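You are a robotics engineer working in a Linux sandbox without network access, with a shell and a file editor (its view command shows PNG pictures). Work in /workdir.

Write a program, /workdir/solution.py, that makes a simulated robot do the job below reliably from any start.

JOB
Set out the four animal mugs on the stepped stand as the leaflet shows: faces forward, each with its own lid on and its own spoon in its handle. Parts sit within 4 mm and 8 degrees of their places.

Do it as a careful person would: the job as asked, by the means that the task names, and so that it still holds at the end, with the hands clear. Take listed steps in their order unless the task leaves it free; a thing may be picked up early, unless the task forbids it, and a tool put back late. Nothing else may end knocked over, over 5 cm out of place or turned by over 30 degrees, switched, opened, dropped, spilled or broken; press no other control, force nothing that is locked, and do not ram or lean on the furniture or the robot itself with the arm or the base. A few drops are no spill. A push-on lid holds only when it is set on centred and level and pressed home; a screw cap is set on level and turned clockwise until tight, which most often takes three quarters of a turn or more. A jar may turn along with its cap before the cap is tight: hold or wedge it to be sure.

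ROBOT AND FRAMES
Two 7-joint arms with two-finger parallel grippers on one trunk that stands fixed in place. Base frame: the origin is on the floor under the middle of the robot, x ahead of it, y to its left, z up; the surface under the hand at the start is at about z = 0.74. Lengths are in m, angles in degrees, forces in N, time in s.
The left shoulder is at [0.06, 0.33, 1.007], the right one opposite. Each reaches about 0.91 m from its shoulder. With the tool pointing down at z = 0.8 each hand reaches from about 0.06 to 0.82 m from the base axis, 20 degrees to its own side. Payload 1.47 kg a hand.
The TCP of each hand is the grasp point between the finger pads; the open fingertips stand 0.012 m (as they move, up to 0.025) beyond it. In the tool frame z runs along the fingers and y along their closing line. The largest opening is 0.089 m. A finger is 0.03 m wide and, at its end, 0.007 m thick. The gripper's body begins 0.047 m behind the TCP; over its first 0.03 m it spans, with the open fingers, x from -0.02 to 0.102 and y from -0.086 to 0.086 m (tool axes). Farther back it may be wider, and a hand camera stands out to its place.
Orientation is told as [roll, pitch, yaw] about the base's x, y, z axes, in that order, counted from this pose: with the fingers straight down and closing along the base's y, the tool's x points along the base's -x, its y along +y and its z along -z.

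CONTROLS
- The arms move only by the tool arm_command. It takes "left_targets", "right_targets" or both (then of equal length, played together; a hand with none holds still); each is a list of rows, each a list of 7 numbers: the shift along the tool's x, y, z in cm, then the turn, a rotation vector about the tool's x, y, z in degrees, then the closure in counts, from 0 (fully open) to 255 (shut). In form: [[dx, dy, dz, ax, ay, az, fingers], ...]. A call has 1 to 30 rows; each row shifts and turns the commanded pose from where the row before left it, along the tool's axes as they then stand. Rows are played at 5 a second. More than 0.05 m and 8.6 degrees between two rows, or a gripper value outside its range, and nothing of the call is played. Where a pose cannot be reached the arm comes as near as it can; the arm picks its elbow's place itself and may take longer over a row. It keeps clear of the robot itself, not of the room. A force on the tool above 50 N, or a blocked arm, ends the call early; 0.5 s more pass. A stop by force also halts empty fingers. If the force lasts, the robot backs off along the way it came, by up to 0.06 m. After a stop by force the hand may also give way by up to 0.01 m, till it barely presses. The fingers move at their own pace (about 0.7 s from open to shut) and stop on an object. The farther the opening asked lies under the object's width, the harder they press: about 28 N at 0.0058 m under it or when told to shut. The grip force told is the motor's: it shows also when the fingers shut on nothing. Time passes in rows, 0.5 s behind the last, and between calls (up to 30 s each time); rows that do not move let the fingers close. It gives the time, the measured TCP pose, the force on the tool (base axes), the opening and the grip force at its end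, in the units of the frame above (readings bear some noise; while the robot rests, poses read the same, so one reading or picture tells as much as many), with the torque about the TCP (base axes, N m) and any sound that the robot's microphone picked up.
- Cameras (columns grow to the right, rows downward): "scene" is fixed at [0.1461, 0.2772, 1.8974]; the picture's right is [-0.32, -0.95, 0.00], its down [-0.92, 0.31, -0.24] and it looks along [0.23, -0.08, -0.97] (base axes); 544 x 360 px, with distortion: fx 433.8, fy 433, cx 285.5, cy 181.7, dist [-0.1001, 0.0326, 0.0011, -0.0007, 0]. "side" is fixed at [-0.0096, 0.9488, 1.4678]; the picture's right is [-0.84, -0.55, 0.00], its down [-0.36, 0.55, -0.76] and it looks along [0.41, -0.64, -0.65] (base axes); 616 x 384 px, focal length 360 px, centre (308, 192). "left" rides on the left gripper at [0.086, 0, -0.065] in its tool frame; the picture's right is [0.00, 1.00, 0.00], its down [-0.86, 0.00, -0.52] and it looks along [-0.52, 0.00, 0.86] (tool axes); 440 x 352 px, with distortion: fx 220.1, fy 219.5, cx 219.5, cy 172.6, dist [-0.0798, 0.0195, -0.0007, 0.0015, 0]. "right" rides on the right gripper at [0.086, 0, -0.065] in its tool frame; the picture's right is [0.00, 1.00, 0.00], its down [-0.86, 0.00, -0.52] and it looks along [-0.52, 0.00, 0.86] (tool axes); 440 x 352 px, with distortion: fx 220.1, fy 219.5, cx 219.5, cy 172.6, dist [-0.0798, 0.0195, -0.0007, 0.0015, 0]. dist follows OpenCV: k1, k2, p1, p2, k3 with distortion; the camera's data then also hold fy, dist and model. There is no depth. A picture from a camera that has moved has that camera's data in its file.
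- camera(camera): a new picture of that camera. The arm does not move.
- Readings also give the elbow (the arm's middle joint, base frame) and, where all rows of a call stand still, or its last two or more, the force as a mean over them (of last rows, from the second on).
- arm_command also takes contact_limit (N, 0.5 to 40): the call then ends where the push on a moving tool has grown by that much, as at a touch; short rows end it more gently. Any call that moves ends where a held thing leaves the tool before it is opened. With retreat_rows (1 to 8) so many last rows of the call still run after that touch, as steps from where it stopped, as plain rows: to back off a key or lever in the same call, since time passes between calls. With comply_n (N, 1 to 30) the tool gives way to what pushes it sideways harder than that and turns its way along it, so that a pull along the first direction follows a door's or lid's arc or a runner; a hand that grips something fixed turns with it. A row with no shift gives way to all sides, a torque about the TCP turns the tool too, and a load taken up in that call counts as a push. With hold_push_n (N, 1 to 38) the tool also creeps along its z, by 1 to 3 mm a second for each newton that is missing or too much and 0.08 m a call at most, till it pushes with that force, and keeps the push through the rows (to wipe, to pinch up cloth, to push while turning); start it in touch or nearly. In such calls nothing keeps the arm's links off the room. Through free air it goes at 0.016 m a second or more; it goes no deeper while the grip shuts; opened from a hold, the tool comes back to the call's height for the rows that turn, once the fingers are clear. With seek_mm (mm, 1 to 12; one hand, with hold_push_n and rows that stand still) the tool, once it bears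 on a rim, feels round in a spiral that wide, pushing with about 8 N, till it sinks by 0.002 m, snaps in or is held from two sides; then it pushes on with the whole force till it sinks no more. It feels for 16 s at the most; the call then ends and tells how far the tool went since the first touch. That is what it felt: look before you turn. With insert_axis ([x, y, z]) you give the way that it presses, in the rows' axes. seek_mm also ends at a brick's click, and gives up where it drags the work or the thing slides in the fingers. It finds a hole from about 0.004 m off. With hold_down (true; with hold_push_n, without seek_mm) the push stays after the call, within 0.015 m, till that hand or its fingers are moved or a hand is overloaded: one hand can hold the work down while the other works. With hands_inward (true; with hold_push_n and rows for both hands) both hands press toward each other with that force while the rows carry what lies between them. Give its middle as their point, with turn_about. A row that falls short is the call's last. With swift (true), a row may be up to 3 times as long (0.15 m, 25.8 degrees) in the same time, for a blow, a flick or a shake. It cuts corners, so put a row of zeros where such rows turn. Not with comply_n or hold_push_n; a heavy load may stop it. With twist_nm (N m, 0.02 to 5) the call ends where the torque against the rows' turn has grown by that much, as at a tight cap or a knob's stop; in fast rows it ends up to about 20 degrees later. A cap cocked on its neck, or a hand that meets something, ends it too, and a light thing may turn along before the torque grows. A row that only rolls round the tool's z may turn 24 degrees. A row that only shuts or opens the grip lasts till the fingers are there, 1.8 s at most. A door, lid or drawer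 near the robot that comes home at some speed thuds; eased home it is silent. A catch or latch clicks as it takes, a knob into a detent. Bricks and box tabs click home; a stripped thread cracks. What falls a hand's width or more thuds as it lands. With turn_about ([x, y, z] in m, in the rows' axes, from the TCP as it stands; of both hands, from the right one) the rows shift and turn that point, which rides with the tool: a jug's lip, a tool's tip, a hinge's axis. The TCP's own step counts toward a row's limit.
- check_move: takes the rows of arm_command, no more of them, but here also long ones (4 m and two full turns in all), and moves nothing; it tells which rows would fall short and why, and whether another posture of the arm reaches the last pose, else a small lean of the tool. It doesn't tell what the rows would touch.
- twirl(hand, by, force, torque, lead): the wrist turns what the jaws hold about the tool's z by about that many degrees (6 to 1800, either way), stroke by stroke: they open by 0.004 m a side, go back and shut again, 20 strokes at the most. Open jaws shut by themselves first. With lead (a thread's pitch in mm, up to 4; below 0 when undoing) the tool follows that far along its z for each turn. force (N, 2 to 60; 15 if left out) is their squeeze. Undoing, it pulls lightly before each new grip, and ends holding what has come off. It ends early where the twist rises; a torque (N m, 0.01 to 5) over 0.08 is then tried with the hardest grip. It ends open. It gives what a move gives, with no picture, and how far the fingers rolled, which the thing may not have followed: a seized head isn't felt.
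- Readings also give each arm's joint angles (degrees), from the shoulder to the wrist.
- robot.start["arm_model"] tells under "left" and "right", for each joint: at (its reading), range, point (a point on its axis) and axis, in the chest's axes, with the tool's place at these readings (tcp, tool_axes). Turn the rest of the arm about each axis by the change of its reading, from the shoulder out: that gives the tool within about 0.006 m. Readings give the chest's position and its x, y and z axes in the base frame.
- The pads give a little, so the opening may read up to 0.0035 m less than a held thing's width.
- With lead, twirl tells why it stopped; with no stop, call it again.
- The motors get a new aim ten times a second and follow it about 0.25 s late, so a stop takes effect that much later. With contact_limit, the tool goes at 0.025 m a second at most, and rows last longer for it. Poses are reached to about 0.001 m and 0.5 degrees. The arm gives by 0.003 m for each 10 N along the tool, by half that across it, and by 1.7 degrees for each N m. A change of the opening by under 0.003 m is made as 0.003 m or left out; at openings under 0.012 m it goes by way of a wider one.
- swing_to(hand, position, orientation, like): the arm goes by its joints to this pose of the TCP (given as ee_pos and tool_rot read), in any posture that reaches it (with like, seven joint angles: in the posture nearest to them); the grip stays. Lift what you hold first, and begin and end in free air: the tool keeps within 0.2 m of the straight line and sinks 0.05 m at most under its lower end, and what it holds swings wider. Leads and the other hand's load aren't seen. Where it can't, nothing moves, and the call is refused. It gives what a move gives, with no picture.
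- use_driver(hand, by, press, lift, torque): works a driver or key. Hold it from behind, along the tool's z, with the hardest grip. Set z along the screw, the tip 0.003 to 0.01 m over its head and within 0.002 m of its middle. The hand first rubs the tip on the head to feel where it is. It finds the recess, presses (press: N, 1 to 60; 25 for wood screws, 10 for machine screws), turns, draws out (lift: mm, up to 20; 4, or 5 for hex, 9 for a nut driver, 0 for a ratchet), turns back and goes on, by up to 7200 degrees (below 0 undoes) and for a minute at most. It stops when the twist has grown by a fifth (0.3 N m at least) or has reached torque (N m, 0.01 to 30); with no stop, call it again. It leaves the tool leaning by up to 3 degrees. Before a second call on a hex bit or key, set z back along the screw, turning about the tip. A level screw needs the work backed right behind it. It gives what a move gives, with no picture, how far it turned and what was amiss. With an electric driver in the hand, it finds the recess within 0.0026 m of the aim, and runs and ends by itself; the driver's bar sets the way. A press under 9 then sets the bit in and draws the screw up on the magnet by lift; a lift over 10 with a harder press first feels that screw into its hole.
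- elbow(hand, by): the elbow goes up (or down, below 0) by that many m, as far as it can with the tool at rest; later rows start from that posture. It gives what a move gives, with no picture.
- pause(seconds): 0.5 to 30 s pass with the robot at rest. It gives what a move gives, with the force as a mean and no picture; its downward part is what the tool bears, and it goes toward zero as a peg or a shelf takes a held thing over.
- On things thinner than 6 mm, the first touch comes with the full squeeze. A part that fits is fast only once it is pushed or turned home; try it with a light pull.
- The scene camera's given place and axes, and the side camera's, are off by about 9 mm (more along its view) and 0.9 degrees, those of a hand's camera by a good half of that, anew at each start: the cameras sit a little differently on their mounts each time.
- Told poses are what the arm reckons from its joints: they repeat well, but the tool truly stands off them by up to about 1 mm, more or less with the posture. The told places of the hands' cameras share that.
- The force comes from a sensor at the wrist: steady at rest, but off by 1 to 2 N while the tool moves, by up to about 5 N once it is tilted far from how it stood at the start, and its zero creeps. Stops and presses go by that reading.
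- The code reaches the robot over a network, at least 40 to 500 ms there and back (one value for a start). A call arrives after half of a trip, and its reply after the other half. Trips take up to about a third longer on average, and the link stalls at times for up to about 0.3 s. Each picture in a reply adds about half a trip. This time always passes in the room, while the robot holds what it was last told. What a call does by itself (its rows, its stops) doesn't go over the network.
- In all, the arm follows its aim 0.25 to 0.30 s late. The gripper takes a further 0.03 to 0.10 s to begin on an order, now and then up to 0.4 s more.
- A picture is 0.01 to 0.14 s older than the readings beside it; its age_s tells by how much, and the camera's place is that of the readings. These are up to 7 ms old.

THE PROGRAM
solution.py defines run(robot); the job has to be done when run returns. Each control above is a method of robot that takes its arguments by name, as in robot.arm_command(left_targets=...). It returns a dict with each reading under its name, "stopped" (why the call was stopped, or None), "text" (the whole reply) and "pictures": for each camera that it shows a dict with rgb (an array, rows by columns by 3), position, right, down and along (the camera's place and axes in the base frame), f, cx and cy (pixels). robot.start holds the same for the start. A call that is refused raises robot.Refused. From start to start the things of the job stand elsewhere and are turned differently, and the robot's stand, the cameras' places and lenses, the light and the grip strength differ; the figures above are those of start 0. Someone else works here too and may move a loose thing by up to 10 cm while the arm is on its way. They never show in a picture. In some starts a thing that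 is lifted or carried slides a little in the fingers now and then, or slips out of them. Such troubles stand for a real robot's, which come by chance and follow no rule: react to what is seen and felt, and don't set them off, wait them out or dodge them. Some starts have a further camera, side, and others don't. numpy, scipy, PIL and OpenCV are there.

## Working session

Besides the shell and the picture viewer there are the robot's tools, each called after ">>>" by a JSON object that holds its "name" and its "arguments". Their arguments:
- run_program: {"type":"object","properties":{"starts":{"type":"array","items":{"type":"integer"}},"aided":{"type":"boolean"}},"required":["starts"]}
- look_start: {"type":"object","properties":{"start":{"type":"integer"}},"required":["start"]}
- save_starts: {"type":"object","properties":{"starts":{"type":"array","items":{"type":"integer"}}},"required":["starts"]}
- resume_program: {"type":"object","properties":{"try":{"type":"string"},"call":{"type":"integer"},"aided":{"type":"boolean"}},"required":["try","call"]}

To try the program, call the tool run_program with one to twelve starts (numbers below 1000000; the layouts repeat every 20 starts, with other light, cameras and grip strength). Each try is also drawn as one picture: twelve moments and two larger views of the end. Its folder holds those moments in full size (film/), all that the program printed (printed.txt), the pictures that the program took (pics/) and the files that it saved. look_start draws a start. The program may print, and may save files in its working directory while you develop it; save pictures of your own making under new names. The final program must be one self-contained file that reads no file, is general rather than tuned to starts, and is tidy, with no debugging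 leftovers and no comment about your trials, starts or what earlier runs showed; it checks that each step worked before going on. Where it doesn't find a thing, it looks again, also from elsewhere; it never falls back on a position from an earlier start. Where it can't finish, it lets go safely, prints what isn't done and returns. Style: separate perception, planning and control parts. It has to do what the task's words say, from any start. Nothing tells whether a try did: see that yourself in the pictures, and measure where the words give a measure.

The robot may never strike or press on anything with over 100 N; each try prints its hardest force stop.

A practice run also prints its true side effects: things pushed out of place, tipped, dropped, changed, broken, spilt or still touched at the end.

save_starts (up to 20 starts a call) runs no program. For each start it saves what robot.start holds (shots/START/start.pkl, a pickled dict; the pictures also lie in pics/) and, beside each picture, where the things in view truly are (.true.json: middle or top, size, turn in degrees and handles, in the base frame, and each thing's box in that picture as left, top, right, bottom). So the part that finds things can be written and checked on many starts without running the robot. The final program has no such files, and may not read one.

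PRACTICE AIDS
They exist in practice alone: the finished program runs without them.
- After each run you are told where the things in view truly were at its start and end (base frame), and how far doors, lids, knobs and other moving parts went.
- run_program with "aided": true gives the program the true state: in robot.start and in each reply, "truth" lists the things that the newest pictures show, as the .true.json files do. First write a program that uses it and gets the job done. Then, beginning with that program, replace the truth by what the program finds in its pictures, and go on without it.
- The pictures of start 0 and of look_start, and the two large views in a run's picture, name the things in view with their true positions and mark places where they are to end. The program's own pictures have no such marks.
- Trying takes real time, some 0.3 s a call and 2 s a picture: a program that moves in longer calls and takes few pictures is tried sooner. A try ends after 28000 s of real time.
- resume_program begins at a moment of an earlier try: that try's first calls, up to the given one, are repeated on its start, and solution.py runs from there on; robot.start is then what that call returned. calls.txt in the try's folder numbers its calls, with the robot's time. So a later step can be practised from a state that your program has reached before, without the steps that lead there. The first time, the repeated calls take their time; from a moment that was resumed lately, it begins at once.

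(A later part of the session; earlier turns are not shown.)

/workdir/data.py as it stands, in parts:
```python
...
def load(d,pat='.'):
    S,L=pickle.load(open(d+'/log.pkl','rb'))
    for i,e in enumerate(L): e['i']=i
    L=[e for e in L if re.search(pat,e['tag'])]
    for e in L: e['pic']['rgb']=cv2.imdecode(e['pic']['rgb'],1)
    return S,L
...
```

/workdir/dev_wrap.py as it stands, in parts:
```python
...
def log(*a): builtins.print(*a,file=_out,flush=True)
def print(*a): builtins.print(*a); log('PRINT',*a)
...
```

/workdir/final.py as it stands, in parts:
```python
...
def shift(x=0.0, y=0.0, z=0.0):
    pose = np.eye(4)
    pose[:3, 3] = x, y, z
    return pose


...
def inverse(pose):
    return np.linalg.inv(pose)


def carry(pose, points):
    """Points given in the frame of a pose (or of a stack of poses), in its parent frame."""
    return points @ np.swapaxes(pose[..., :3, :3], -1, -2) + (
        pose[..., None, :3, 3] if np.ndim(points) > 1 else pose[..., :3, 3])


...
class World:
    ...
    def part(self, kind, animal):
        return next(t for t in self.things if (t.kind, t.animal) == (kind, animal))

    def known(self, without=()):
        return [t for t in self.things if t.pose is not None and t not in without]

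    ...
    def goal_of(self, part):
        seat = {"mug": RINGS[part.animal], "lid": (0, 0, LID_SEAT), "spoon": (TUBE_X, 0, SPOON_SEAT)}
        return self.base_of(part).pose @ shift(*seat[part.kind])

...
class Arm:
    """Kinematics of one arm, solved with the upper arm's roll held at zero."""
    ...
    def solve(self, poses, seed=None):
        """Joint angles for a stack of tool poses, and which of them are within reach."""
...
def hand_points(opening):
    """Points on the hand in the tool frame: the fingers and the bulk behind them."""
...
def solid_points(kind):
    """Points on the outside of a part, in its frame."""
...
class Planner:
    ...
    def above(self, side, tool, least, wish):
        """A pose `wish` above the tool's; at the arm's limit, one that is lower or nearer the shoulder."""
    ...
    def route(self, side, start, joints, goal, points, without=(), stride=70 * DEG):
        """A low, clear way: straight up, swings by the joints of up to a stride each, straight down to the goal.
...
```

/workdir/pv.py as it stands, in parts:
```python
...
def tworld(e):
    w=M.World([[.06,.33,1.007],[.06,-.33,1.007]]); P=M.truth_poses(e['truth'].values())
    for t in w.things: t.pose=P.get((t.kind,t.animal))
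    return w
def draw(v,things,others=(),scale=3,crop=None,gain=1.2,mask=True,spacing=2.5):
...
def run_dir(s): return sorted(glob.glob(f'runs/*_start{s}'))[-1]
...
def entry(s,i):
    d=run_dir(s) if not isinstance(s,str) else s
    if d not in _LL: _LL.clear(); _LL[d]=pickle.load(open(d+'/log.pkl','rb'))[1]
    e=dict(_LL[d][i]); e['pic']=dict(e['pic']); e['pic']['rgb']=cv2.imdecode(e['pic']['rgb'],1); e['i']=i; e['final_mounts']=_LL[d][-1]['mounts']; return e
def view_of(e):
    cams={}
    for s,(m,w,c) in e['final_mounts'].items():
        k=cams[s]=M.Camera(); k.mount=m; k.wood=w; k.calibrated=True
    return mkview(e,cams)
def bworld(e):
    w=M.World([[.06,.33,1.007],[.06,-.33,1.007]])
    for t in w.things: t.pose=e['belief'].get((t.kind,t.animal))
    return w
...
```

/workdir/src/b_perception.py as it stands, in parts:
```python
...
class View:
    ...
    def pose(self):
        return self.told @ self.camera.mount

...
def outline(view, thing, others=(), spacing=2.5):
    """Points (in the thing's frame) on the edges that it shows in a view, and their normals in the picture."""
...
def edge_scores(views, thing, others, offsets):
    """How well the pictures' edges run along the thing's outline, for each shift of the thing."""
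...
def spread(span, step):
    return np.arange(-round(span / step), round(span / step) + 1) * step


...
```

```bash
cd /workdir && sed -n 20,66p runs/024_start342/dev.txt | cut -c1-220; sed -n 74,92p runs/024_start342/calls.txt | cut -c1-260; cat > t_drop.py <<'E'
import re,glob
tot=0
for d in sorted(glob.glob('runs/01[1349]*')+glob.glob('runs/02[234]*')):
    try: L=open(d+'/dev.txt').read().split('\n')
    except Exception: continue
    tot+=1
    for i,l in enumerate(L):
        if 'FIND_AGAIN' in l:
            # was it held just before?
            ctx=[x for x in L[max(0,i-40):i] if 'SETBACK' in x or 'STOP' in x]
            print(d[5:],re.sub(r'\s+',' ',l)[:130],'|',re.sub(r'\s+',' ',ctx[-1])[:70] if ctx else '')
print(tot)
E
python t_drop.py
```

```text
  n69 p17 shows fox lid ok m0.56 g0.73 err[   0.3    0.1    0.  -179.8]
  n69 p17 measure block ok m0.39 d[-0.6  0.1 -0. ] err[-0.2  0.4 -0.  -0.2]
  n69 p17 find_missing(18) still missing: []
survey n69 p17 glare {'left': 0.1, 'right': 0.02} [array([-0.7, -0.5,  1.7,  0.2,  0. ,  0.1]), array([ 5.6, -1.2, 14.4, -0.4, -0.3, -0.2])]
    frog mug err[ 0.9 -1.  -0.  -0.7] | bunny mug err[-1.  -1.5  0.   0.7] | koala mug err[-0.7  0.8 -0.  -0.4] | fox mug err[ 1.6 -0.2 -0.   0.5] | frog lid err[  -0.1    0.6    0.  -180. ] | bunny lid err[   0.6    0.6
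frog mug left grasp[  0.   0. 180.] cost1.0 t 138.5
  n75 p18 measure frog mug ok m0.64 d[-1.2  0.5  0.5] err[-0.3 -0.5 -0.  -0.3]
  n78 p19 measure frog mug ok m0.70 d[-0.2 -0.1 -0. ] err[-0.5 -0.5 -0.  -0.3]
  STOP 82 frog_mug:move/set_down stopped (left hand): the held thing left the tool; the commanded pose is now the measured one
  SETBACK move n87 p19: the frog mug is not where it was
  n96 p21 measure frog mug FAIL m0.07 d[0. 0. 0.] err[-123.2 -221.2   28.    39.7] TILT91
  n96 p21 choose frog mug [0.84, 0.69, 0.68] none
  n96 p21 find_missing(2) still missing: ['frog mug']
  n99 p22 choose frog mug [0.73, 0.57, 0.55] none
  n99 p22 find_missing(3) still missing: ['frog mug']
  n102 p23 choose frog mug [0.71, 0.58, 0.56] none
  n102 p23 find_missing(4) still missing: ['frog mug']
  n142 p33 choose frog mug [0.71, 0.68, 0.64] none
  n142 p33 find_missing(14) still missing: ['frog mug']
  n165 p37 choose frog mug [0.73, 0.69, 0.65] m0.21
  n165 p37 find_missing(18) still missing: []
  n165 p37 measure stand ok m0.82 d[0.2 0.  0. ] err[ 1.1 -0.3  0.   0.4]
  n165 p37 measure frog mug FAIL m0.21 d[ 0.2 -0.1  0. ] err[ 413.9 -112.5   90.    46.1] TILT91
  n165 p37 choose frog mug [0.73, 0.69, 0.65] m0.21
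  n165 p37 find_missing(18) still missing: []
  n165 p37 FIND_AGAIN frog mug d[ 482.4 -259.6   62.     0.     0.     6.3] err[ 413.7 -112.6   90.    46.1] TILT91
frog mug left grasp[  0.   0. 180.] cost1.0 t 319.1
  n169 p38 measure stand ok m0.81 d[-0.6 -0.6 -0. ] err[ 0.5 -1.  -0.   0.4]
  n169 p38 measure frog mug FAIL m0.04 d[-0.8 -0.2 -0. ] err[ 413.3 -113.3   90.    46.1] TILT91
  SETBACK move n169 p38: the frog mug is not where it was
  n181 p40 measure stand ok m0.85 d[0.3 1.3 0. ] err[0.8 0.3 0.  0.4]
  n181 p40 measure frog mug FAIL m0.16 d[0.9 0.9 0. ] err[ 413.3 -112.    90.    46.1] TILT91
  n181 p40 choose frog mug [0.63, 0.6, 0.6] m0.21
  n181 p40 find_missing(2) still missing: []
  n181 p40 FIND_AGAIN frog mug d[  4.8 -88.5 -38.    0.    0.   71.6] err[ 480.4 -171.2   52.   117.7] TILT91
frog mug right grasp[  0.   0. 180.] cost0.0 t 364.2
  n184 p41 measure stand ok m0.78 d[-0.8 -0.1  0. ] err[0.  0.2 0.  0.4]
  n184 p41 measure frog mug FAIL m0.11 d[0.  0.8 0. ] err[ 479.7 -171.6   52.   117.7] TILT91
  SETBACK move n184 p41: the frog mug is not where it was
  n193 p43 measure stand ok m0.84 d[ 0.5 -0.2  0. ] err[0.5 0.  0.  0.4]
  n193 p43 measure frog mug FAIL m0.13 d[-0.3 -0.5  0. ] err[ 480.2 -171.6   52.   117.7] TILT91
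  n193 p43 choose frog mug [0.65, 0.64, 0.62] m0.25
  n193 p43 find_missing(2) still missing: []
  n193 p43 FIND_AGAIN frog mug d[ 75.7 -38.7  38.   -0.    0.  102.7] err[ 478.7  -86.6   90.  -139.6] TILT91
frog mug right grasp[  0.   0. 180.] cost0.5 t 388.2
  n197 p44 measure stand ok m0.85 d[-0.  -0.1  0. ] err[ 0.5 -0.1  0.   0.4]
  n197 p44 measure frog mug FAIL m0.06 d[0.1 0.1 0. ] err[ 478.7  -86.7   90.  -139.6] TILT91
74 153.5 s pause
75 153.7 s camera
76 155.9 s arm_command
77 158.8 s arm_command
78 159.0 s camera
79 160.9 s arm_command
80 162.6 s arm_command
81 164.0 s arm_command
82 165.6 s swing_to
83 166.8 s pause
84 168.0 s pause
85 169.5 s arm_command
86 170.7 s arm_command
87 172.2 s arm_command
88 173.5 s arm_command
89 177.1 s swing_to
90 180.5 s swing_to
91 181.7 s pause
92 181.9 s camera
013_start202  n350 p79 FIND_AGAIN bunny mug d[ 68.4 -28.2 -1.4 0. -0. 146.5] err[ 68.3 -28.5 -1.4 147. ] |  SETBACK move n343 p77: the bunny mug is not where it was
013_start202  n425 p97 FIND_AGAIN bunny mug d[-41.3 -3.6 0. -0. -0. -15.8] err[103.8 -48. -1.4 131.2] |  SETBACK move n416 p94: the bunny mug is not where it was
013_start203  n118 p30 FIND_AGAIN koala mug d[25.3 57.7 -0. -0. 0. -2.4] err[ 0.3 0.6 -0. -0.2] |  SETBACK move n112 p28: the koala mug is not where it was
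013_start203  n355 p82 FIND_AGAIN bunny mug d[ 57. -25. -1.4 0. 0. 153.5] err[ 56.2 -25.4 -1.4 153.5] |  SETBACK move n344 p80: the bunny mug is not where it was
013_start203  n426 p99 FIND_AGAIN bunny mug d[-11.5 -2.3 0. -0. -0. -4.6] err[ 67.5 -28.5 -1.4 148.9] |  SETBACK move n420 p97: the bunny mug is not where it was
013_start203  n435 p102 FIND_AGAIN bunny mug d[ 0.4 1.7 -0. 0. 0. -19.2] err[ 66.3 -29.7 -1.4 129.7] |  SETBACK move n429 p100: the bunny mug is not where it was
013_start203  n444 p105 FIND_AGAIN bunny mug d[-0.4 0.5 0. -0. -0. 14.3] err[ 66.2 -30.4 -1.4 144. ] |  SETBACK move n438 p103: the bunny mug is not where it was
013_start203  n453 p108 FIND_AGAIN bunny mug d[ 0.1 -0.8 -0. 0. -0. 3.8] err[ 66.6 -29.6 -1.4 147.9] |  SETBACK move n447 p106: the bunny mug is not where it was
013_start203  n462 p111 FIND_AGAIN bunny mug d[-0.5 -0.1 0. 0. 0. -2.9] err[ 67. -29.8 -1.4 145. ] |  SETBACK move n456 p109: the bunny mug is not where it was
013_start203  n471 p114 FIND_AGAIN bunny mug d[ -3.9 -2.9 -0. -0. -0. -10.1] err[ 71.9 -29.7 -1.4 134.9] |  SETBACK move n465 p112: the bunny mug is not where it was
013_start203  n483 p118 FIND_AGAIN bunny lid d[ -1.6 3.9 -0. 0. -0. 100.3] err[ -4.1 -0.3 -66.4 -154.6] |  SETBACK move n465 p112: the bunny mug is not where it was
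013_start203  n492 p121 FIND_AGAIN bunny mug d[ 2.1 1.2 0. 0. -0. 0.1] err[ 69.6 -29.1 -1.4 135. ] |  SETBACK move n486 p119: the bunny mug is not where it was
013_start203  n504 p125 FIND_AGAIN bunny mug d[-39.3 -11.6 0. -0. -0. -4. ] err[105.6 -48.6 -1.4 131. ] |  SETBACK move n495 p122: the bunny mug is not where it was
013_start205  n128 p31 FIND_AGAIN koala mug d[ -4.7 -4.5 -40.6 -0. -0.3 0.8] err[ 0.8 -0.2 0. 0. ] |  SETBACK move n122 p29: the koala mug is not where it was
013_start206  n123 p31 FIND_AGAIN koala mug d[63.8 24.2 0. 0. -0. -0.1] err[ 0.5 -0.9 -0. 0.5] |  SETBACK move n117 p29: the koala mug is not where it was
013_start207  n103 p26 FIND_AGAIN bunny mug d[ 65.1 -15.4 -0. 0. 0. 1.9] err[-0.7 -0.5 -0. 0.1] |  SETBACK move n97 p24: the bunny mug is not where it was
013_start210  n270 p64 FIND_AGAIN fox lid d[-77.3 13.2 -0. 0. -0. -4.7] err[ 1.2 -0.8 0. 179.3] |  SETBACK study n264 p62: the fox lid is not where it was
013_start210  n346 p79 FIND_AGAIN frog mug d[ 41.5 -97.4 -39.5 0. 0. 113.2] err[ 41.9 -97.6 -39.5 112.7] |  SETBACK move n335 p77: the frog mug is not where it was
013_start210  n412 p93 FIND_AGAIN frog mug d[ 189.6 38.6 38.1 -0. -0. -130. ] err[-67. 62.4 -1.4 -17.2] |  SETBACK move n405 p91: the frog mug is not where it was
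013_start210  n499 p112 FIND_AGAIN frog mug d[ 68.9 -141.9 -38.1 -0. 0. 85.9] err[-42.2 -93.5 -39.5 68.6] |  SETBACK move n486 p108: the frog mug is not where it was
013_start210  n511 p116 FIND_AGAIN frog lid d[ -1.8 7.9 -0. -0. 0. -12.8] err[ 5. -6.8 -66.4 -167.9] |  SETBACK move n499 p112: no way to bring the frog mug to its place
013_start211  n164 p39 FIND_AGAIN stand d[-0.6 0.2 -0. 0. 0. -0. ] err[-0.3 -0.1 0. -0. ] |  SETBACK move n158 p37: the stand is not where it was
013_start211  n307 p71 FIND_AGAIN fox lid d[ -0.7 -0.7 -29.8 -0.2 0.3 -179.8] err[ -0. 0.3 -0. -179.3] |  SETBACK move n298 p69: the fox lid is not where it was
014_start212  n77 p20 FIND_AGAIN frog mug d[-38.3 64.7 0. -0. -0. 3.3] err[ 0.4 0.8 -0. 0.1] |  SETBACK move n71 p18: the frog mug is not where it was
014_start213  n315 p72 FIND_AGAIN frog spoon d[ 0. 0. 0. -0. -0. 0.] err[-1.5 -1.3 1. -0.7] TILT3 |  SETBACK move n308 p70: the frog spoon is not where it was
014_start213  n330 p76 FIND_AGAIN block d[-0.5 1. -0. 0. 0. -0. ] err[-0.1 0.7 -0. -0.1] |  SETBACK move n323 p74: the block is not where it was
014_start213  n371 p84 FIND_AGAIN frog mug d[ 0. 0. 0. -0. 0. -0.] err[-0.2 1. 0. 0. ] |  SETBACK move n361 p82: the frog mug is not where it was
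014_start216  n167 p41 FIND_AGAIN frog lid d[89.4 24.2 -0. -0. 0. -5.7] err[ -0.3 0.1 0. 179.6] |  SETBACK study n161 p39: the frog lid is not where it was
014_start222  n83 p21 FIND_AGAIN frog mug d[-72. -55.1 -0. -0. -0. 1.8] err[-0.4 -0.5 -0. 0.4] |  SETBACK move n77 p19: the frog mug is not where it was
019_start302  n257 p57 FIND_AGAIN koala lid d[ -1.3 23.8 -0. -0. 0. -176.9] err[ 0.4 0.2 -0. -179.7] |  SETBACK move n250 p55: the koala lid is not where it was
019_start305  n83 p20 FIND_AGAIN frog mug d[-27. 81.1 -0. 0. -0. 7.3] err[-0.1 0.2 -0. -0.3] |  SETBACK move n76 p18: the frog mug is not where it was
019_start306  n84 p20 FIND_AGAIN frog mug d[51.2 31.6 -0. -0. -0. 0.4] err[-0.1 0. -0. 0.2] |  SETBACK move n75 p18: the frog mug is not where it was
019_start307  n130 p31 FIND_AGAIN koala mug d[17. 94.6 -0. 0. 0. 2.8] err[ 0.5 -0.7 -0. 0.2] |  SETBACK move n123 p29: the koala mug is not where it was
019_start309  n191 p43 FIND_AGAIN frog lid d[-1. 0.5 -0. -0. -0. -0.9] err[-0.5 -0.7 0. -0.1] |  SETBACK move n183 p41: the frog lid is not where it was
022_start316  n95 p21 FIND_AGAIN frog mug d[-20.5 -0.8 -0. -0. -0. -1.9] err[ 0. 0.5 -0. -0.2] |  SETBACK move n86 p19: the frog mug is not where it was
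022_start318  n258 p57 FIND_AGAIN koala lid d[13.1 69.8 -0. -0. -0. 1.9] err[-0. 0.1 -0. 0.7] |  SETBACK move n249 p55: the koala lid is not where it was
022_start319  n386 p83 FIND_AGAIN koala mug d[-1238.4 -70.5 -0. 0. -0. 140.9] err[-0.2 0.5 -0. 0.3] | 
022_start321  n89 p21 FIND_AGAIN frog mug d[-75.7 38.6 0. 0. 0. -7.2] err[ 1.2 1.1 -0. -0.4] |  SETBACK move n81 p19: the frog mug is not where it was
023_start323  n107 p25 FIND_AGAIN bunny mug d[ 6.7 75.8 -0. 0. 0. 5.6] err[ 0.5 -1.4 0. 0.7] |  SETBACK move n97 p23: the bunny mug is not where it was
023_start325  n320 p70 FIND_AGAIN fox lid d[-2.3 -5.7 -0. -0. 0. -3.2] err[ 1.1 0.4 0. -0.4] |  SETBACK move n312 p68: the fox lid is not where it was
023_start330  n211 p47 FIND_AGAIN bunny lid d[-74. -18.2 -0. -0. -0. 1.2] err[ 1.2 -0.5 -0. 179.8] |  SETBACK study n202 p45: the bunny lid is not where it was
023_start333  n159 p36 FIND_AGAIN fox mug d[-25.1 24.1 0. 0. -0. -9.3] err[ 0.1 1.3 -0. 0.1] |  SETBACK move n151 p34: the fox mug is not where it was
024_start336  n95 p21 FIND_AGAIN frog mug d[-1.4 -1.4 -0. -0. -0. -0.2] err[ -0.5 0.6 -0. -16.5] |  SETBACK move n86 p19: the frog mug is not where it was
024_start336  n364 p77 FIND_AGAIN frog mug d[-0. -0. 0. 0. 0. -0.] err[ 2.3 -1.8 0. -17.1] |  SETBACK move n355 p75: the frog mug is not where it was
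024_start336  n404 p85 FIND_AGAIN frog mug d[-0. -0. 0. 0. -0. 0.] err[ 2.7 -3.1 0. -17.1] |  SETBACK move n395 p83: the frog mug is not where it was
024_start336  n447 p93 FIND_AGAIN frog mug d[0. 0. 0. 0. 0. 0.] err[ 4.6 -3.4 0. -17.1] |  SETBACK move n438 p91: the frog mug is not where it was
024_start336  n492 p103 FIND_AGAIN frog mug d[-0. 0. 0. -0. -0. 0.] err[ 5.2 -3.8 0. -17.1] |  SETBACK study n485 p101: the frog mug is not where it was
024_start336  n502 p106 FIND_AGAIN frog lid d[-5.7 1.8 0. 0. 0. 1.3] err[-0.3 -0.4 0. 1.6] |  SETBACK study n495 p104: the frog lid is not where it was
024_start336  n698 p149 FIND_AGAIN frog mug d[ 9.7 -0.7 -0. -0. -0. -0. ] err[ 0.4 -0.2 0. 0.2] |  SETBACK move n679 p145: the frog lid does not go into its seat
024_start338  n112 p26 FIND_AGAIN bunny mug d[ 50.2 -53.7 0. 0. 0. -5.4] err[ 1.4 -0.3 -0. 0.6] |  SETBACK move n103 p24: the bunny mug is not where it was
024_start338  n155 p35 FIND_AGAIN koala mug d[-26. 17.9 -0. 0. 0. 9.3] err[-1.1 1.8 -0. -0.2] |  SETBACK move n147 p33: the koala mug is not where it was
024_start339  n125 p30 FIND_AGAIN koala mug d[-92. -16.3 0. -0. 0. 2.6] err[-0.6 1.3 0. 0.2] |  SETBACK move n117 p28: the koala mug is not where it was
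024_start341  n84 p20 FIND_AGAIN frog mug d[-37.9 65.9 0. 0. -0. 1.8] err[ 1. -0.2 -0. 0.2] |  SETBACK move n76 p18: the frog mug is not where it was
024_start341  n274 p60 FIND_AGAIN koala lid d[ 0.1 -0.4 0. -0. -0. -1.1] err[-0. 0.3 0. -0.2] |  SETBACK move n264 p58: the koala lid is not where it was
024_start341  n473 p104 FIND_AGAIN bunny mug d[-0. -0. 0. 0. -0. -0.] err[ 0.2 -0.5 0. -0.2] |  SETBACK move n466 p102: the bunny mug is not where it was
024_start342  n165 p37 FIND_AGAIN frog mug d[ 482.4 -259.6 62. 0. 0. 6.3] err[ 413.7 -112.6 90. 46.1] TILT91 |  SETBACK move n87 p19: the frog mug is not where it was
024_start342  n181 p40 FIND_AGAIN frog mug d[ 4.8 -88.5 -38. 0. 0. 71.6] err[ 480.4 -171.2 52. 117.7] TILT91 |  SETBACK move n169 p38: the frog mug is not where it was
024_start342  n193 p43 FIND_AGAIN frog mug d[ 75.7 -38.7 38. -0. 0. 102.7] err[ 478.7 -86.6 90. -139.6] TILT91 |  SETBACK move n184 p41: the frog mug is not where it was
024_start342  n310 p70 FIND_AGAIN frog mug NOT FOUND |  SETBACK move n197 p44: the frog mug is not where it was
024_start350  n186 p43 FIND_AGAIN frog lid d[ -53.5 -8. -0. -0. -0. -177.9] err[ 0.2 0. 0. -179.4] |  SETBACK move n178 p41: the frog lid is not where it was
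024_start353  n140 p32 FIND_AGAIN koala mug d[-6.5 -3.6 0. -0. 0. -2.4] err[-0.2 0.3 -0. -0.4] |  SETBACK move n132 p30: the koala mug is not where it was
024_start366  n90 p21 FIND_AGAIN frog mug d[-63.4 -20.8 -0. 0. -0. -6.1] err[-0. -0.1 0. 0.4] |  SETBACK move n80 p19: the frog mug is not where it was
80
```

```bash
cd /workdir && export OMP_NUM_THREADS=1 OPENBLAS_NUM_THREADS=1; cat > t_x.py <<'E'
from pv import *
import pickle
np.set_printoptions(precision=3,suppress=True,linewidth=200)
e=entry(342,19); w=bworld(e)
start=pickle.load(open(run_dir(342)+'/log.pkl','rb'))[0]
arms={s:M.Arm(start['arm_model'][s],np.array(start['chest position'])) for s in('left','right')}
pl=M.Planner(w,arms); mug=w.part('mug','frog')
aim=e['aim']; grip=M.inverse(aim)@mug.pose; up=M.shift(z=.04)@aim
print('mug',mug.pose[:3,3],'goal',w.goal_of(mug)[:3,3])
hover=pl.above('left',w.goal_of(mug)@M.inverse(grip),.012,.03)
pts=np.vstack([M.hand_points(.073),M.carry(grip,M.solid_points('mug'))])
j=arms['left'].solve(up[None])[0][0]
for p,q in pl.route('left',up,j,hover,pts,[mug]): print((p@grip)[:3,3],None if q is None else np.degrees(q))
for i in (20,21):
    e=entry(342,i); c=e['aim']@M.CAMERA_ON_TOOL; print(c[:3,3]+c[:3,2]*(0.8-c[2,3])/c[2,2])
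print(e['truth']['frog mug'])
for n,t in e['truth'].items(): print(n,t['centre'])
E
python t_x.py; grep swing_to -B1 runs/024_start342/calls.txt | awk '/swing_to/{print $2-p} {p=$2}' | sort -n | awk '{a[NR]=$1} END{for(i=1;i<=NR;i+=8) printf a[i]" "}'; head -5 runs/024_start342/calls.txt
```

```text
mug [0.447 0.704 0.74 ] goal [0.435 0.137 0.802]
[0.447 0.704 0.82 ] None
[0.537 0.4   0.842] [ -8.417   6.474   0.    120.414   0.005  53.111 -87.346]
[0.435 0.137 0.852] [ 27.186  -5.255   0.    132.379   0.005  52.876 -64.407]
[0.435 0.137 0.832] None
[0.537 0.453 0.8  ]
[0.537 0.453 0.8  ]
{'name': 'frog mug', 'centre': [0.621, 0.508, 0.769], 'size': [0.11, 0.073, 0.072], 'yaw': -106.0, 'tilt': 91, 'foot_top_z': [0.712, 0.827], 'handles': [[0.615, 0.466, 0.748]]}
stepped mug stand [0.377, 0.2, 0.773]
bunny mug [0.307, 0.455, 0.776]
bunny lid [0.403, -0.236, 0.762]
pink china spoon [0.546, -0.092, 0.803]
frog mug [0.621, 0.508, 0.769]
frog lid [0.28, -0.033, 0.758]
green china spoon [0.56, -0.195, 0.803]
fox mug [0.452, 0.469, 0.776]
fox lid [0.39, -0.125, 0.758]
orange china spoon [0.553, -0.144, 0.803]
koala mug [0.301, 0.628, 0.776]
koala lid [0.581, 0.08, 0.758]
grey china spoon [0.539, -0.041, 0.803]
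spoon block [0.551, -0.118, 0.758]
teal glass pane [0.455, -0.645, 0.794]
red glass pane [0.355, -0.725, 0.794]
mug display leaflet [0.765, 0.182, 0.873]
mug carton [0.765, 0.64, 0.8]
1.6 1.8 1.9 2 2 2.1 2.3 2.5 2.5 2.6 2.7 2.7 2.8 2.8 2.9 2.9 3 3.1 3.2 3.4 3.5 3.6 3.7 4.6 8.4 1 2.1 s swing_to
2 4.5 s swing_to
3 5.7 s pause
4 7.6 s swing_to
5 8.8 s pause
```

```bash
cd /workdir && export OMP_NUM_THREADS=1 OPENBLAS_NUM_THREADS=1; cat > t_x.py <<'E'
from pv import *
ims=[]
for i in (20,21,22,23):
    e=entry(342,i); v=view_of(e)
    ims.append(draw(v,[],scale=4,crop=(np.array([.621,.508,.775]),70),mask=False))
cv2.imwrite('v/x.png',np.vstack([np.hstack(ims[:2]),np.hstack(ims[2:])]))
E
python t_x.py
```

```text
(no output)
```

View /workdir/v/x.png

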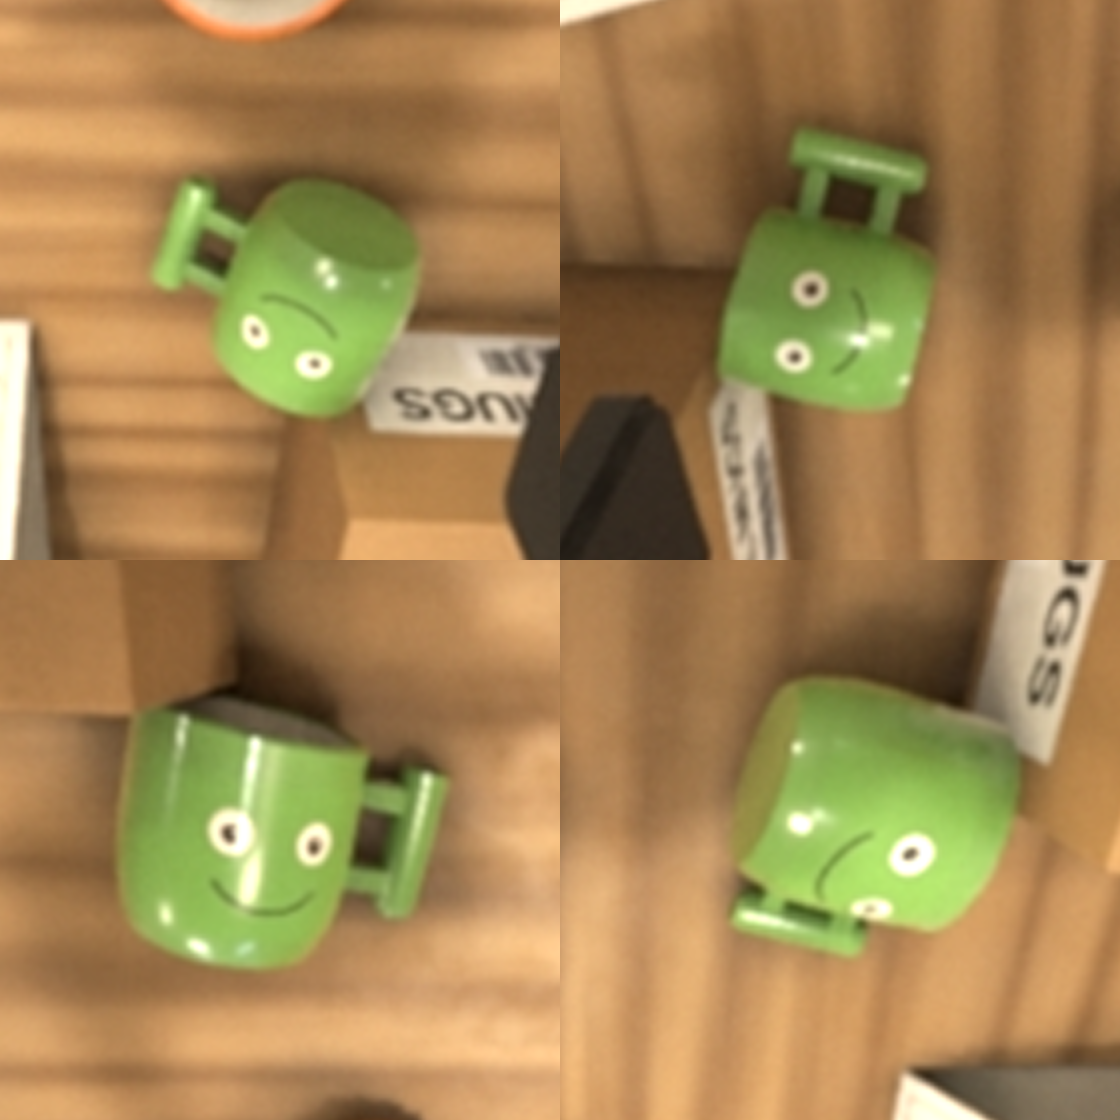

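```bash
cd /workdir && awk '/n49[0-9] p10[23]/,/n720/' runs/024_start336/dev.txt | sed 's/  */ /g' | grep -v "measure stand" | cut -c1-170 | head -90
```

```text
 n492 p103 shows frog mug ok m0.26 g0.60 err[ 5.2 -3.8 0. -17.1]
 n492 p103 find_missing(2) still missing: []
 n492 p103 FIND_AGAIN frog mug d[-0. 0. 0. -0. -0. 0.] err[ 5.2 -3.8 0. -17.1]
 n495 p104 BELIES frog lid FAIL m0.13 err[ 5.4 -2.1 0. 0.3]
 SETBACK study n495 p104: the frog lid is not where it was
 n502 p106 measure frog lid ok m0.41 d[-5.7 1.8 1.3] err[-0.3 -0.4 0. 1.6]
 n502 p106 find_missing(2) still missing: []
 n502 p106 FIND_AGAIN frog lid d[-5.7 1.8 0. 0. 0. 1.3] err[-0.3 -0.4 0. 1.6]
 n505 p107 measure block ok m0.44 d[ 0.8 -1.1 0.6] err[ 0.2 -0.7 -0. -0.2]
 n505 p107 shows koala spoon ok m0.47 g0.81 err[ 0.6 -2.1 -0. -0.2]
koala spoon left grasp[0. 0. 0.] cost0.7 t 873.8
 n520 p110 held koala spoon m0.49 d[ 0. -1.1 2.1 -0. -0. -0. ] togoal[-0.3 -1.3 80.4 -0.1 -0. 0.1] err[0.2 0.1 2.5 0.3]
 n520 p110 base koala mug d[ 0. -0.3 -0. ] err[ 0.4 -0.6 0. 0.2]
 n524 p111 held koala spoon m0.13 d[ 0. 0.7 -0.4 0.4 -0. -0. ] togoal[ 0.5 0.8 1.3 0.5 -0. 0.1] err[-0.1 0.4 1.3 0.3]
 n533 p113 shows koala mug ok m0.40 g0.90 err[ 0.4 -0.6 0. 0.2]
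 n533 p113 shows koala spoon ok m0.47 g0.95 err[0.6 0.9 0. 0.2]
 n533 p113 nudge koala mug d[-0. 0.2 -1.5] misfit0.36 err[ 0.4 -0.4 0. -1.3]
 n533 p113 placed koala spoon togoal[ 0. 0. -0. -0.]
 n536 p114 measure block ok m0.50 d[-0.3 -1.1 0.5] err[ 0.6 -0.6 -0. 0.3]
 n536 p114 shows fox spoon ok m0.57 g0.77 err[ 0.2 -2.1 -0. 0.3]
fox spoon left grasp[0. 0. 0.] cost0.6 t 925.2
 n551 p117 held fox spoon m0.46 d[ 0. -1.1 2.5 -0.5 -0. -0. ] togoal[-0.3 -1. 80.5 -0.4 -0.1 -0.1] err[-0.5 0.1 2.5 -0.5]
 n551 p117 base fox mug d[-0. -0.1 -0. ] err[-0.2 -0. 0. -0.3]
 n555 p118 held fox spoon m0.19 d[ 0. -0.3 0.7 -0.3 -0. 0. ] togoal[ 0.3 -0.2 3.3 -0.4 -0. 0.2] err[ 0.1 0.9 3.3 -0.2]
 n564 p120 shows fox mug ok m0.45 g0.35 err[-0.2 -0. 0. -0.3]
 n564 p120 shows fox spoon ok m0.39 g0.49 err[-0.2 0.7 0. -0.3]
 n564 p120 nudge fox mug d[ 0. 0. -0.9] misfit0.18 err[-0.2 0. 0. -1.3]
 n564 p120 placed fox spoon togoal[ 0. -0. -0. 0.]
 n571 p122 shows frog mug ok m0.35 g0.70 err[ 4.8 -3.7 0. -17.1] review
 n571 p122 shows bunny mug ok m0.41 g0.85 err[-0.5 -0.2 0. -0.3] review
 n571 p122 shows koala mug ok m0.41 g0.82 err[ 0.1 -0.5 0. -1.3] review
 n571 p122 shows fox mug ok m0.41 g0.27 err[-0.2 0. 0. -1.3] review
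 n571 p122 shows frog lid ok m0.48 g0.98 err[-0.6 -0.5 0. 1.6] review
 n571 p122 shows bunny lid ok m0.53 g0.98 err[ 0.1 -0.4 0. -0. ] review
 n571 p122 shows koala lid ok m0.35 g0.99 err[ 0.5 -0.2 0. -1.3] review
 n571 p122 shows fox lid ok m0.45 g0.82 err[-0.1 0.6 0. -0.4] review
 n571 p122 shows frog spoon ok m0.49 g0.82 err[ 1.6 1.6 -0. 0.3] TILT3 review
 n571 p122 shows bunny spoon ok m0.20 g0.94 err[ 0.3 -0.6 0. 0.7] review
 n571 p122 shows koala spoon ok m0.31 g0.75 err[ 0.2 -0.7 0. -1.3] review
 n571 p122 shows fox spoon ok m0.31 g0.38 err[-0.2 -0.3 0. -1.3] review
frog lid left grasp[ 0. 0. 180.] cost0.5 t 984.0
 n575 p123 measure frog lid ok m0.44 d[ 0.1 -0. -0. ] err[-0.4 -0.5 0. 1.6]
 n578 p124 measure frog lid ok m0.45 d[-0.4 -0.3 -0. ] err[-0.8 -0.8 0. 1.6]
 n585 p125 held frog lid m0.56 d[ 0.1 0. -0.5 -0.1 1.5 -1. ] togoal[173.2 -92.5 -82.5 -1. 1.4 68.8] err[-0.5 -0.3 -0.5 -0.2]
 n589 p126 held frog lid m0.57 d[-0.8 0. 0.5 0.1 1. 0.2] togoal[ 173.1 -93.5 -126.2 -0.7 0.8 70. ] err[-0.5 -0.3 -0.2 -0. ]
 n596 p127 measure frog lid ok m0.56 d[-0.1 0.6 -0.7] err[-0.6 0.3 0. -0.7]
 n600 p128 measure frog lid ok m0.57 d[ 0.2 -0.3 0.2] err[-0.4 -0. 0. -0.4]
 n600 p128 placed frog lid togoal[ 172.8 -93.4 -127. 69.6]
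frog mug left grasp[ 0. 0. 180.] cost2.0 t 1027.5
 n604 p129 measure frog mug ok m0.51 d[-5.7 2. -0.3] err[ 0.1 -0.4 0. -17.3]
 n607 p130 measure frog mug ok m0.54 d[ 0.1 -0.2 12.4] err[ 0.1 -0.7 0. -5. ]
 SETBACK move n609 p130: the fingers did not come around the frog mug
frog mug right grasp[ 0. -12. 170.] cost2.3 t 1043.8
 n616 p131 measure frog mug ok m0.53 d[-0.8 0.1 5.1] err[-0.7 -0.5 0. 0.2]
 n619 p132 measure frog mug ok m0.57 d[-0.2 -0.5 0.1] err[-0.8 -1. 0. 0.3]
 n624 p133 held frog mug m0.52 d[-0.4 0.1 0.3 0.2 0.3 0. ] togoal[ 0.1 0.2 30. 0. 0.6 0.3] err[-1.8 -0.6 1. -0.1]
 n628 p134 held frog mug m0.57 d[-0.5 0.2 0.1 0.1 0.3 -0.3] togoal[ 0.7 0.9 0.7 0.4 -0.1 -0.5] err[-1.4 -0.7 0.7 0. ]
 n632 p135 measure frog mug ok m0.56 d[ 0.5 -0.6 0.1] err[-0.8 -0.3 0. 0.2]
 n632 p135 placed frog mug togoal[ 1.4 0.4 -0. -0.4]
frog lid right grasp[ 0. 12. 0.] cost1.6 t 1080.1
 n638 p136 measure frog lid ok m0.60 d[0.1 0.7 0. ] err[-0.3 0.7 0. -0.4]
 n641 p137 measure frog lid ok m0.59 d[0.1 0. 0. ] err[-0.2 0.7 0. -0.4]
 n647 p138 held frog lid m0.49 d[-0.3 -0.2 -0.9 -0.6 0.6 0.8] togoal[ 0.1 -0.4 44.2 -0.8 0.5 0.9] err[-0.9 -0.4 0.2 1.1]
 n647 p138 measure frog mug ok m0.59 d[-3.3 -0.1 -0. ] err[-4.1 -0.5 0. 0.2]
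 n651 p139 held frog lid m0.49 d[ 0.6 -0.3 0.2 1.2 -0.2 -1.6] togoal[ 0. -0.3 6.8 1.3 0. -1.8] err[-0.2 -0.2 -0.2 -0.6]
 n654 p140 held frog lid m0.51 d[-0.6 -0.1 -0.1 -0.1 0.2 -0.1] togoal[ 3.4 -0. 44.3 0.6 0.3 -0.8] err[-0.9 -0.2 0.3 -0.6]
 n654 p140 measure frog mug ok m0.64 d[-5.1 0.9 0. ] err[-9.2 0.4 0. 0.2]
 n658 p141 held frog lid m0.47 d[ 0.4 0.6 -0.4 0.3 -1.7 0.2] togoal[-0.3 0.1 6.3 0.5 -1.5 0.1] err[ 0.3 0.3 -0.7 -0.7]
 n661 p142 held frog lid m0.50 d[-0.2 -0.2 0.4 -1.5 1.5 1.4] togoal[ 8. -1.3 44.1 -0.9 0.4 0.8] err[-0.3 0.2 0.1 1. ]
 n661 p142 measure frog mug ok m0.64 d[-0.1 0. -0. ] err[-9.3 0.4 0. 0.2]
 n665 p143 held frog lid m0.43 d[ 0.2 0.1 -0.8 0.6 -1.8 0.9] togoal[ 0.5 0.5 6.1 0.5 -2.1 0.6] err[-0.2 -0.2 -0.9 1.8]
 n672 p144 held frog lid m0.58 d[-0.1 0.2 1. 0.5 1.7 -2.1] togoal[187.1 -93.5 -81. -0.7 1.7 68.2] err[-0.4 0.9 1. -0.7]
 n676 p145 held frog lid m0.62 d[-0.4 -0. 0.3 -0.1 -0. 0.4] togoal[ 187.1 -93.1 -127. 0. 0.1 70.8] err[ 0. 1. 0. -0.]
 SETBACK move n679 p145: the frog lid does not go into its seat
 n690 p147 shows frog mug FAIL m0.31 g0.70 err[-9.3 0.4 0. 0.2] review
 n690 p147 shows frog mug FAIL m0.31 g0.64 err[-9.3 0.4 0. 0.2] review
 n690 p147 shows bunny mug ok m0.34 g0.84 err[-0.5 0.1 0. -0.3] review
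 n690 p147 shows koala mug ok m0.41 g0.80 err[ 0.1 -0.2 0. -1.3] review
 n690 p147 shows fox mug ok m0.39 g0.31 err[-0.2 0.3 0. -1.3] review
 n690 p147 shows frog lid ok m0.46 g0.95 err[ 0. 1. 0. -0.] review
 n690 p147 shows bunny lid ok m0.53 g0.97 err[ 0.1 -0.1 0. -0. ] review
 n690 p147 shows koala lid ok m0.32 g0.98 err[ 0.5 0.1 0. -1.3] review
 n690 p147 shows fox lid ok m0.45 g0.82 err[-0.1 0.9 0. -0.4] review
 n690 p147 shows frog spoon ok m0.52 g0.77 err[ 1.6 1.6 -0. 0.3] TILT3 review
 n690 p147 shows bunny spoon ok m0.20 g0.92 err[ 0.2 -0.3 0. 0.7] review
 n690 p147 shows koala spoon ok m0.27 g0.73 err[ 0.2 -0.4 0. -1.3] review
 n690 p147 shows fox spoon ok m0.31 g0.46 err[-0.2 -0. 0. -1.3] review
 n698 p149 measure frog mug ok m0.55 d[ 9.7 -0.7 -0. ] err[ 0.4 -0.2 0. 0.2]
 n698 p149 find_missing(2) still missing: []
 n698 p149 FIND_AGAIN frog mug d[ 9.7 -0.7 -0. -0. -0. -0. ] err[ 0.4 -0.2 0. 0.2]
```

```bash
cd /workdir && cat > t_x.py <<'E'
import re,glob,collections
import numpy as np
S=collections.defaultdict(list)
for d in sorted(glob.glob('runs/02[234]*')+glob.glob('runs/019*')):
    cal=False
    for l in open(d+'/dev.txt'):
        if ' measure block' in l or l.startswith('survey'): cal=True
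        m=re.search(r'choose (\w+ )?(mug|lid|block|lying spoon) .* m([\d.]+)',l)
        if m: S[m.group(2),cal].append((float(m.group(3)),d[5:]))
for k,v in S.items():
    v.sort(); print(k,len(v),v[:8],np.median([a for a,b in v]))
E
python t_x.py; grep -h " nudge " runs/024*/dev.txt | sed 's/  */ /g' | python -c "
import sys,re,numpy as np
E=[];D=[]
for l in sys.stdin:
    d=re.search(r' d\[([^\]]*)\]',l); e=re.search(r'err\[([^\]]*)\]',l)
    D.append(np.array(d.group(1).split(),float)); E.append(np.array(e.group(1).split(),float))
E=np.array(E);D=np.array(D); np.set_printoptions(precision=2,suppress=True)
print(len(E),'d',D.std(0),np.abs(D).max(0),'err',E.mean(0),E.std(0),np.abs(E).max(0))"
```

```text
('lid', False) 192 [(0.38, '024_start338'), (0.39, '019_start307'), (0.39, '023_start327'), (0.4, '024_start346'), (0.42, '022_start318'), (0.42, '022_start320'), (0.42, '023_start326'), (0.43, '019_start304')] 0.5
('mug', False) 192 [(0.26, '022_start319'), (0.44, '022_start320'), (0.47, '024_start339'), (0.47, '024_start342'), (0.47, '024_start353'), (0.49, '019_start300'), (0.49, '022_start320'), (0.49, '023_start326')] 0.58
('block', False) 48 [(0.2, '022_start311'), (0.21, '024_start346'), (0.23, '019_start302'), (0.23, '019_start304'), (0.23, '022_start314'), (0.23, '023_start333'), (0.23, '024_start342'), (0.23, '024_start353')] 0.28
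('lid', True) 4 [(0.52, '024_start350'), (0.55, '019_start302'), (0.57, '022_start318'), (0.59, '023_start330')] 0.56
('mug', True) 17 [(0.21, '024_start342'), (0.21, '024_start342'), (0.21, '024_start342'), (0.25, '024_start342'), (0.54, '024_start366'), (0.58, '022_start319'), (0.6, '022_start316'), (0.62, '022_start321')] 0.62
46 d [0.55 0.18 0.68] [1.3 0.5 2.1] err [-0.2  -0.18  0.   -0.35] [0.51 0.48 0.   0.58] [1.2 1.3 0.  1.7]
```

```bash
cd /workdir && export OMP_NUM_THREADS=1 OPENBLAS_NUM_THREADS=1; cat > t_x.py <<'E'
from pv import *
np.set_printoptions(precision=2,suppress=True,linewidth=200)
ims=[]
for i in (138,140):
    e=entry(336,i); v=view_of(e); w=bworld(entry(336,i+1)); w0=bworld(e); tw=tworld(e); mug=tw.part('mug','frog'); lid=tw.part('lid','frog')
    ims.append(draw(v,[mug],tw.known(),scale=4,crop=(mug.pose[:3,3]+[0,0,.07],100),mask=True))
    offs=M.spread(.008,.001)[:,None]*mug.pose[:3,0]
    print(M.edge_scores([v],mug,tw.known(),offs), len(M.outline(v,mug,tw.known())[0]))
cv2.imwrite('v/x.png',np.hstack(ims))
E
python t_x.py
```

```text
[0.65 0.58 0.62 0.65 0.61 0.56 0.59 0.64 0.62 0.57 0.53 0.48 0.42 0.31 0.26 0.31 0.33] 119
[0.63 0.58 0.62 0.64 0.6  0.56 0.6  0.64 0.63 0.57 0.5  0.46 0.4  0.31 0.26 0.31 0.34] 122
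```

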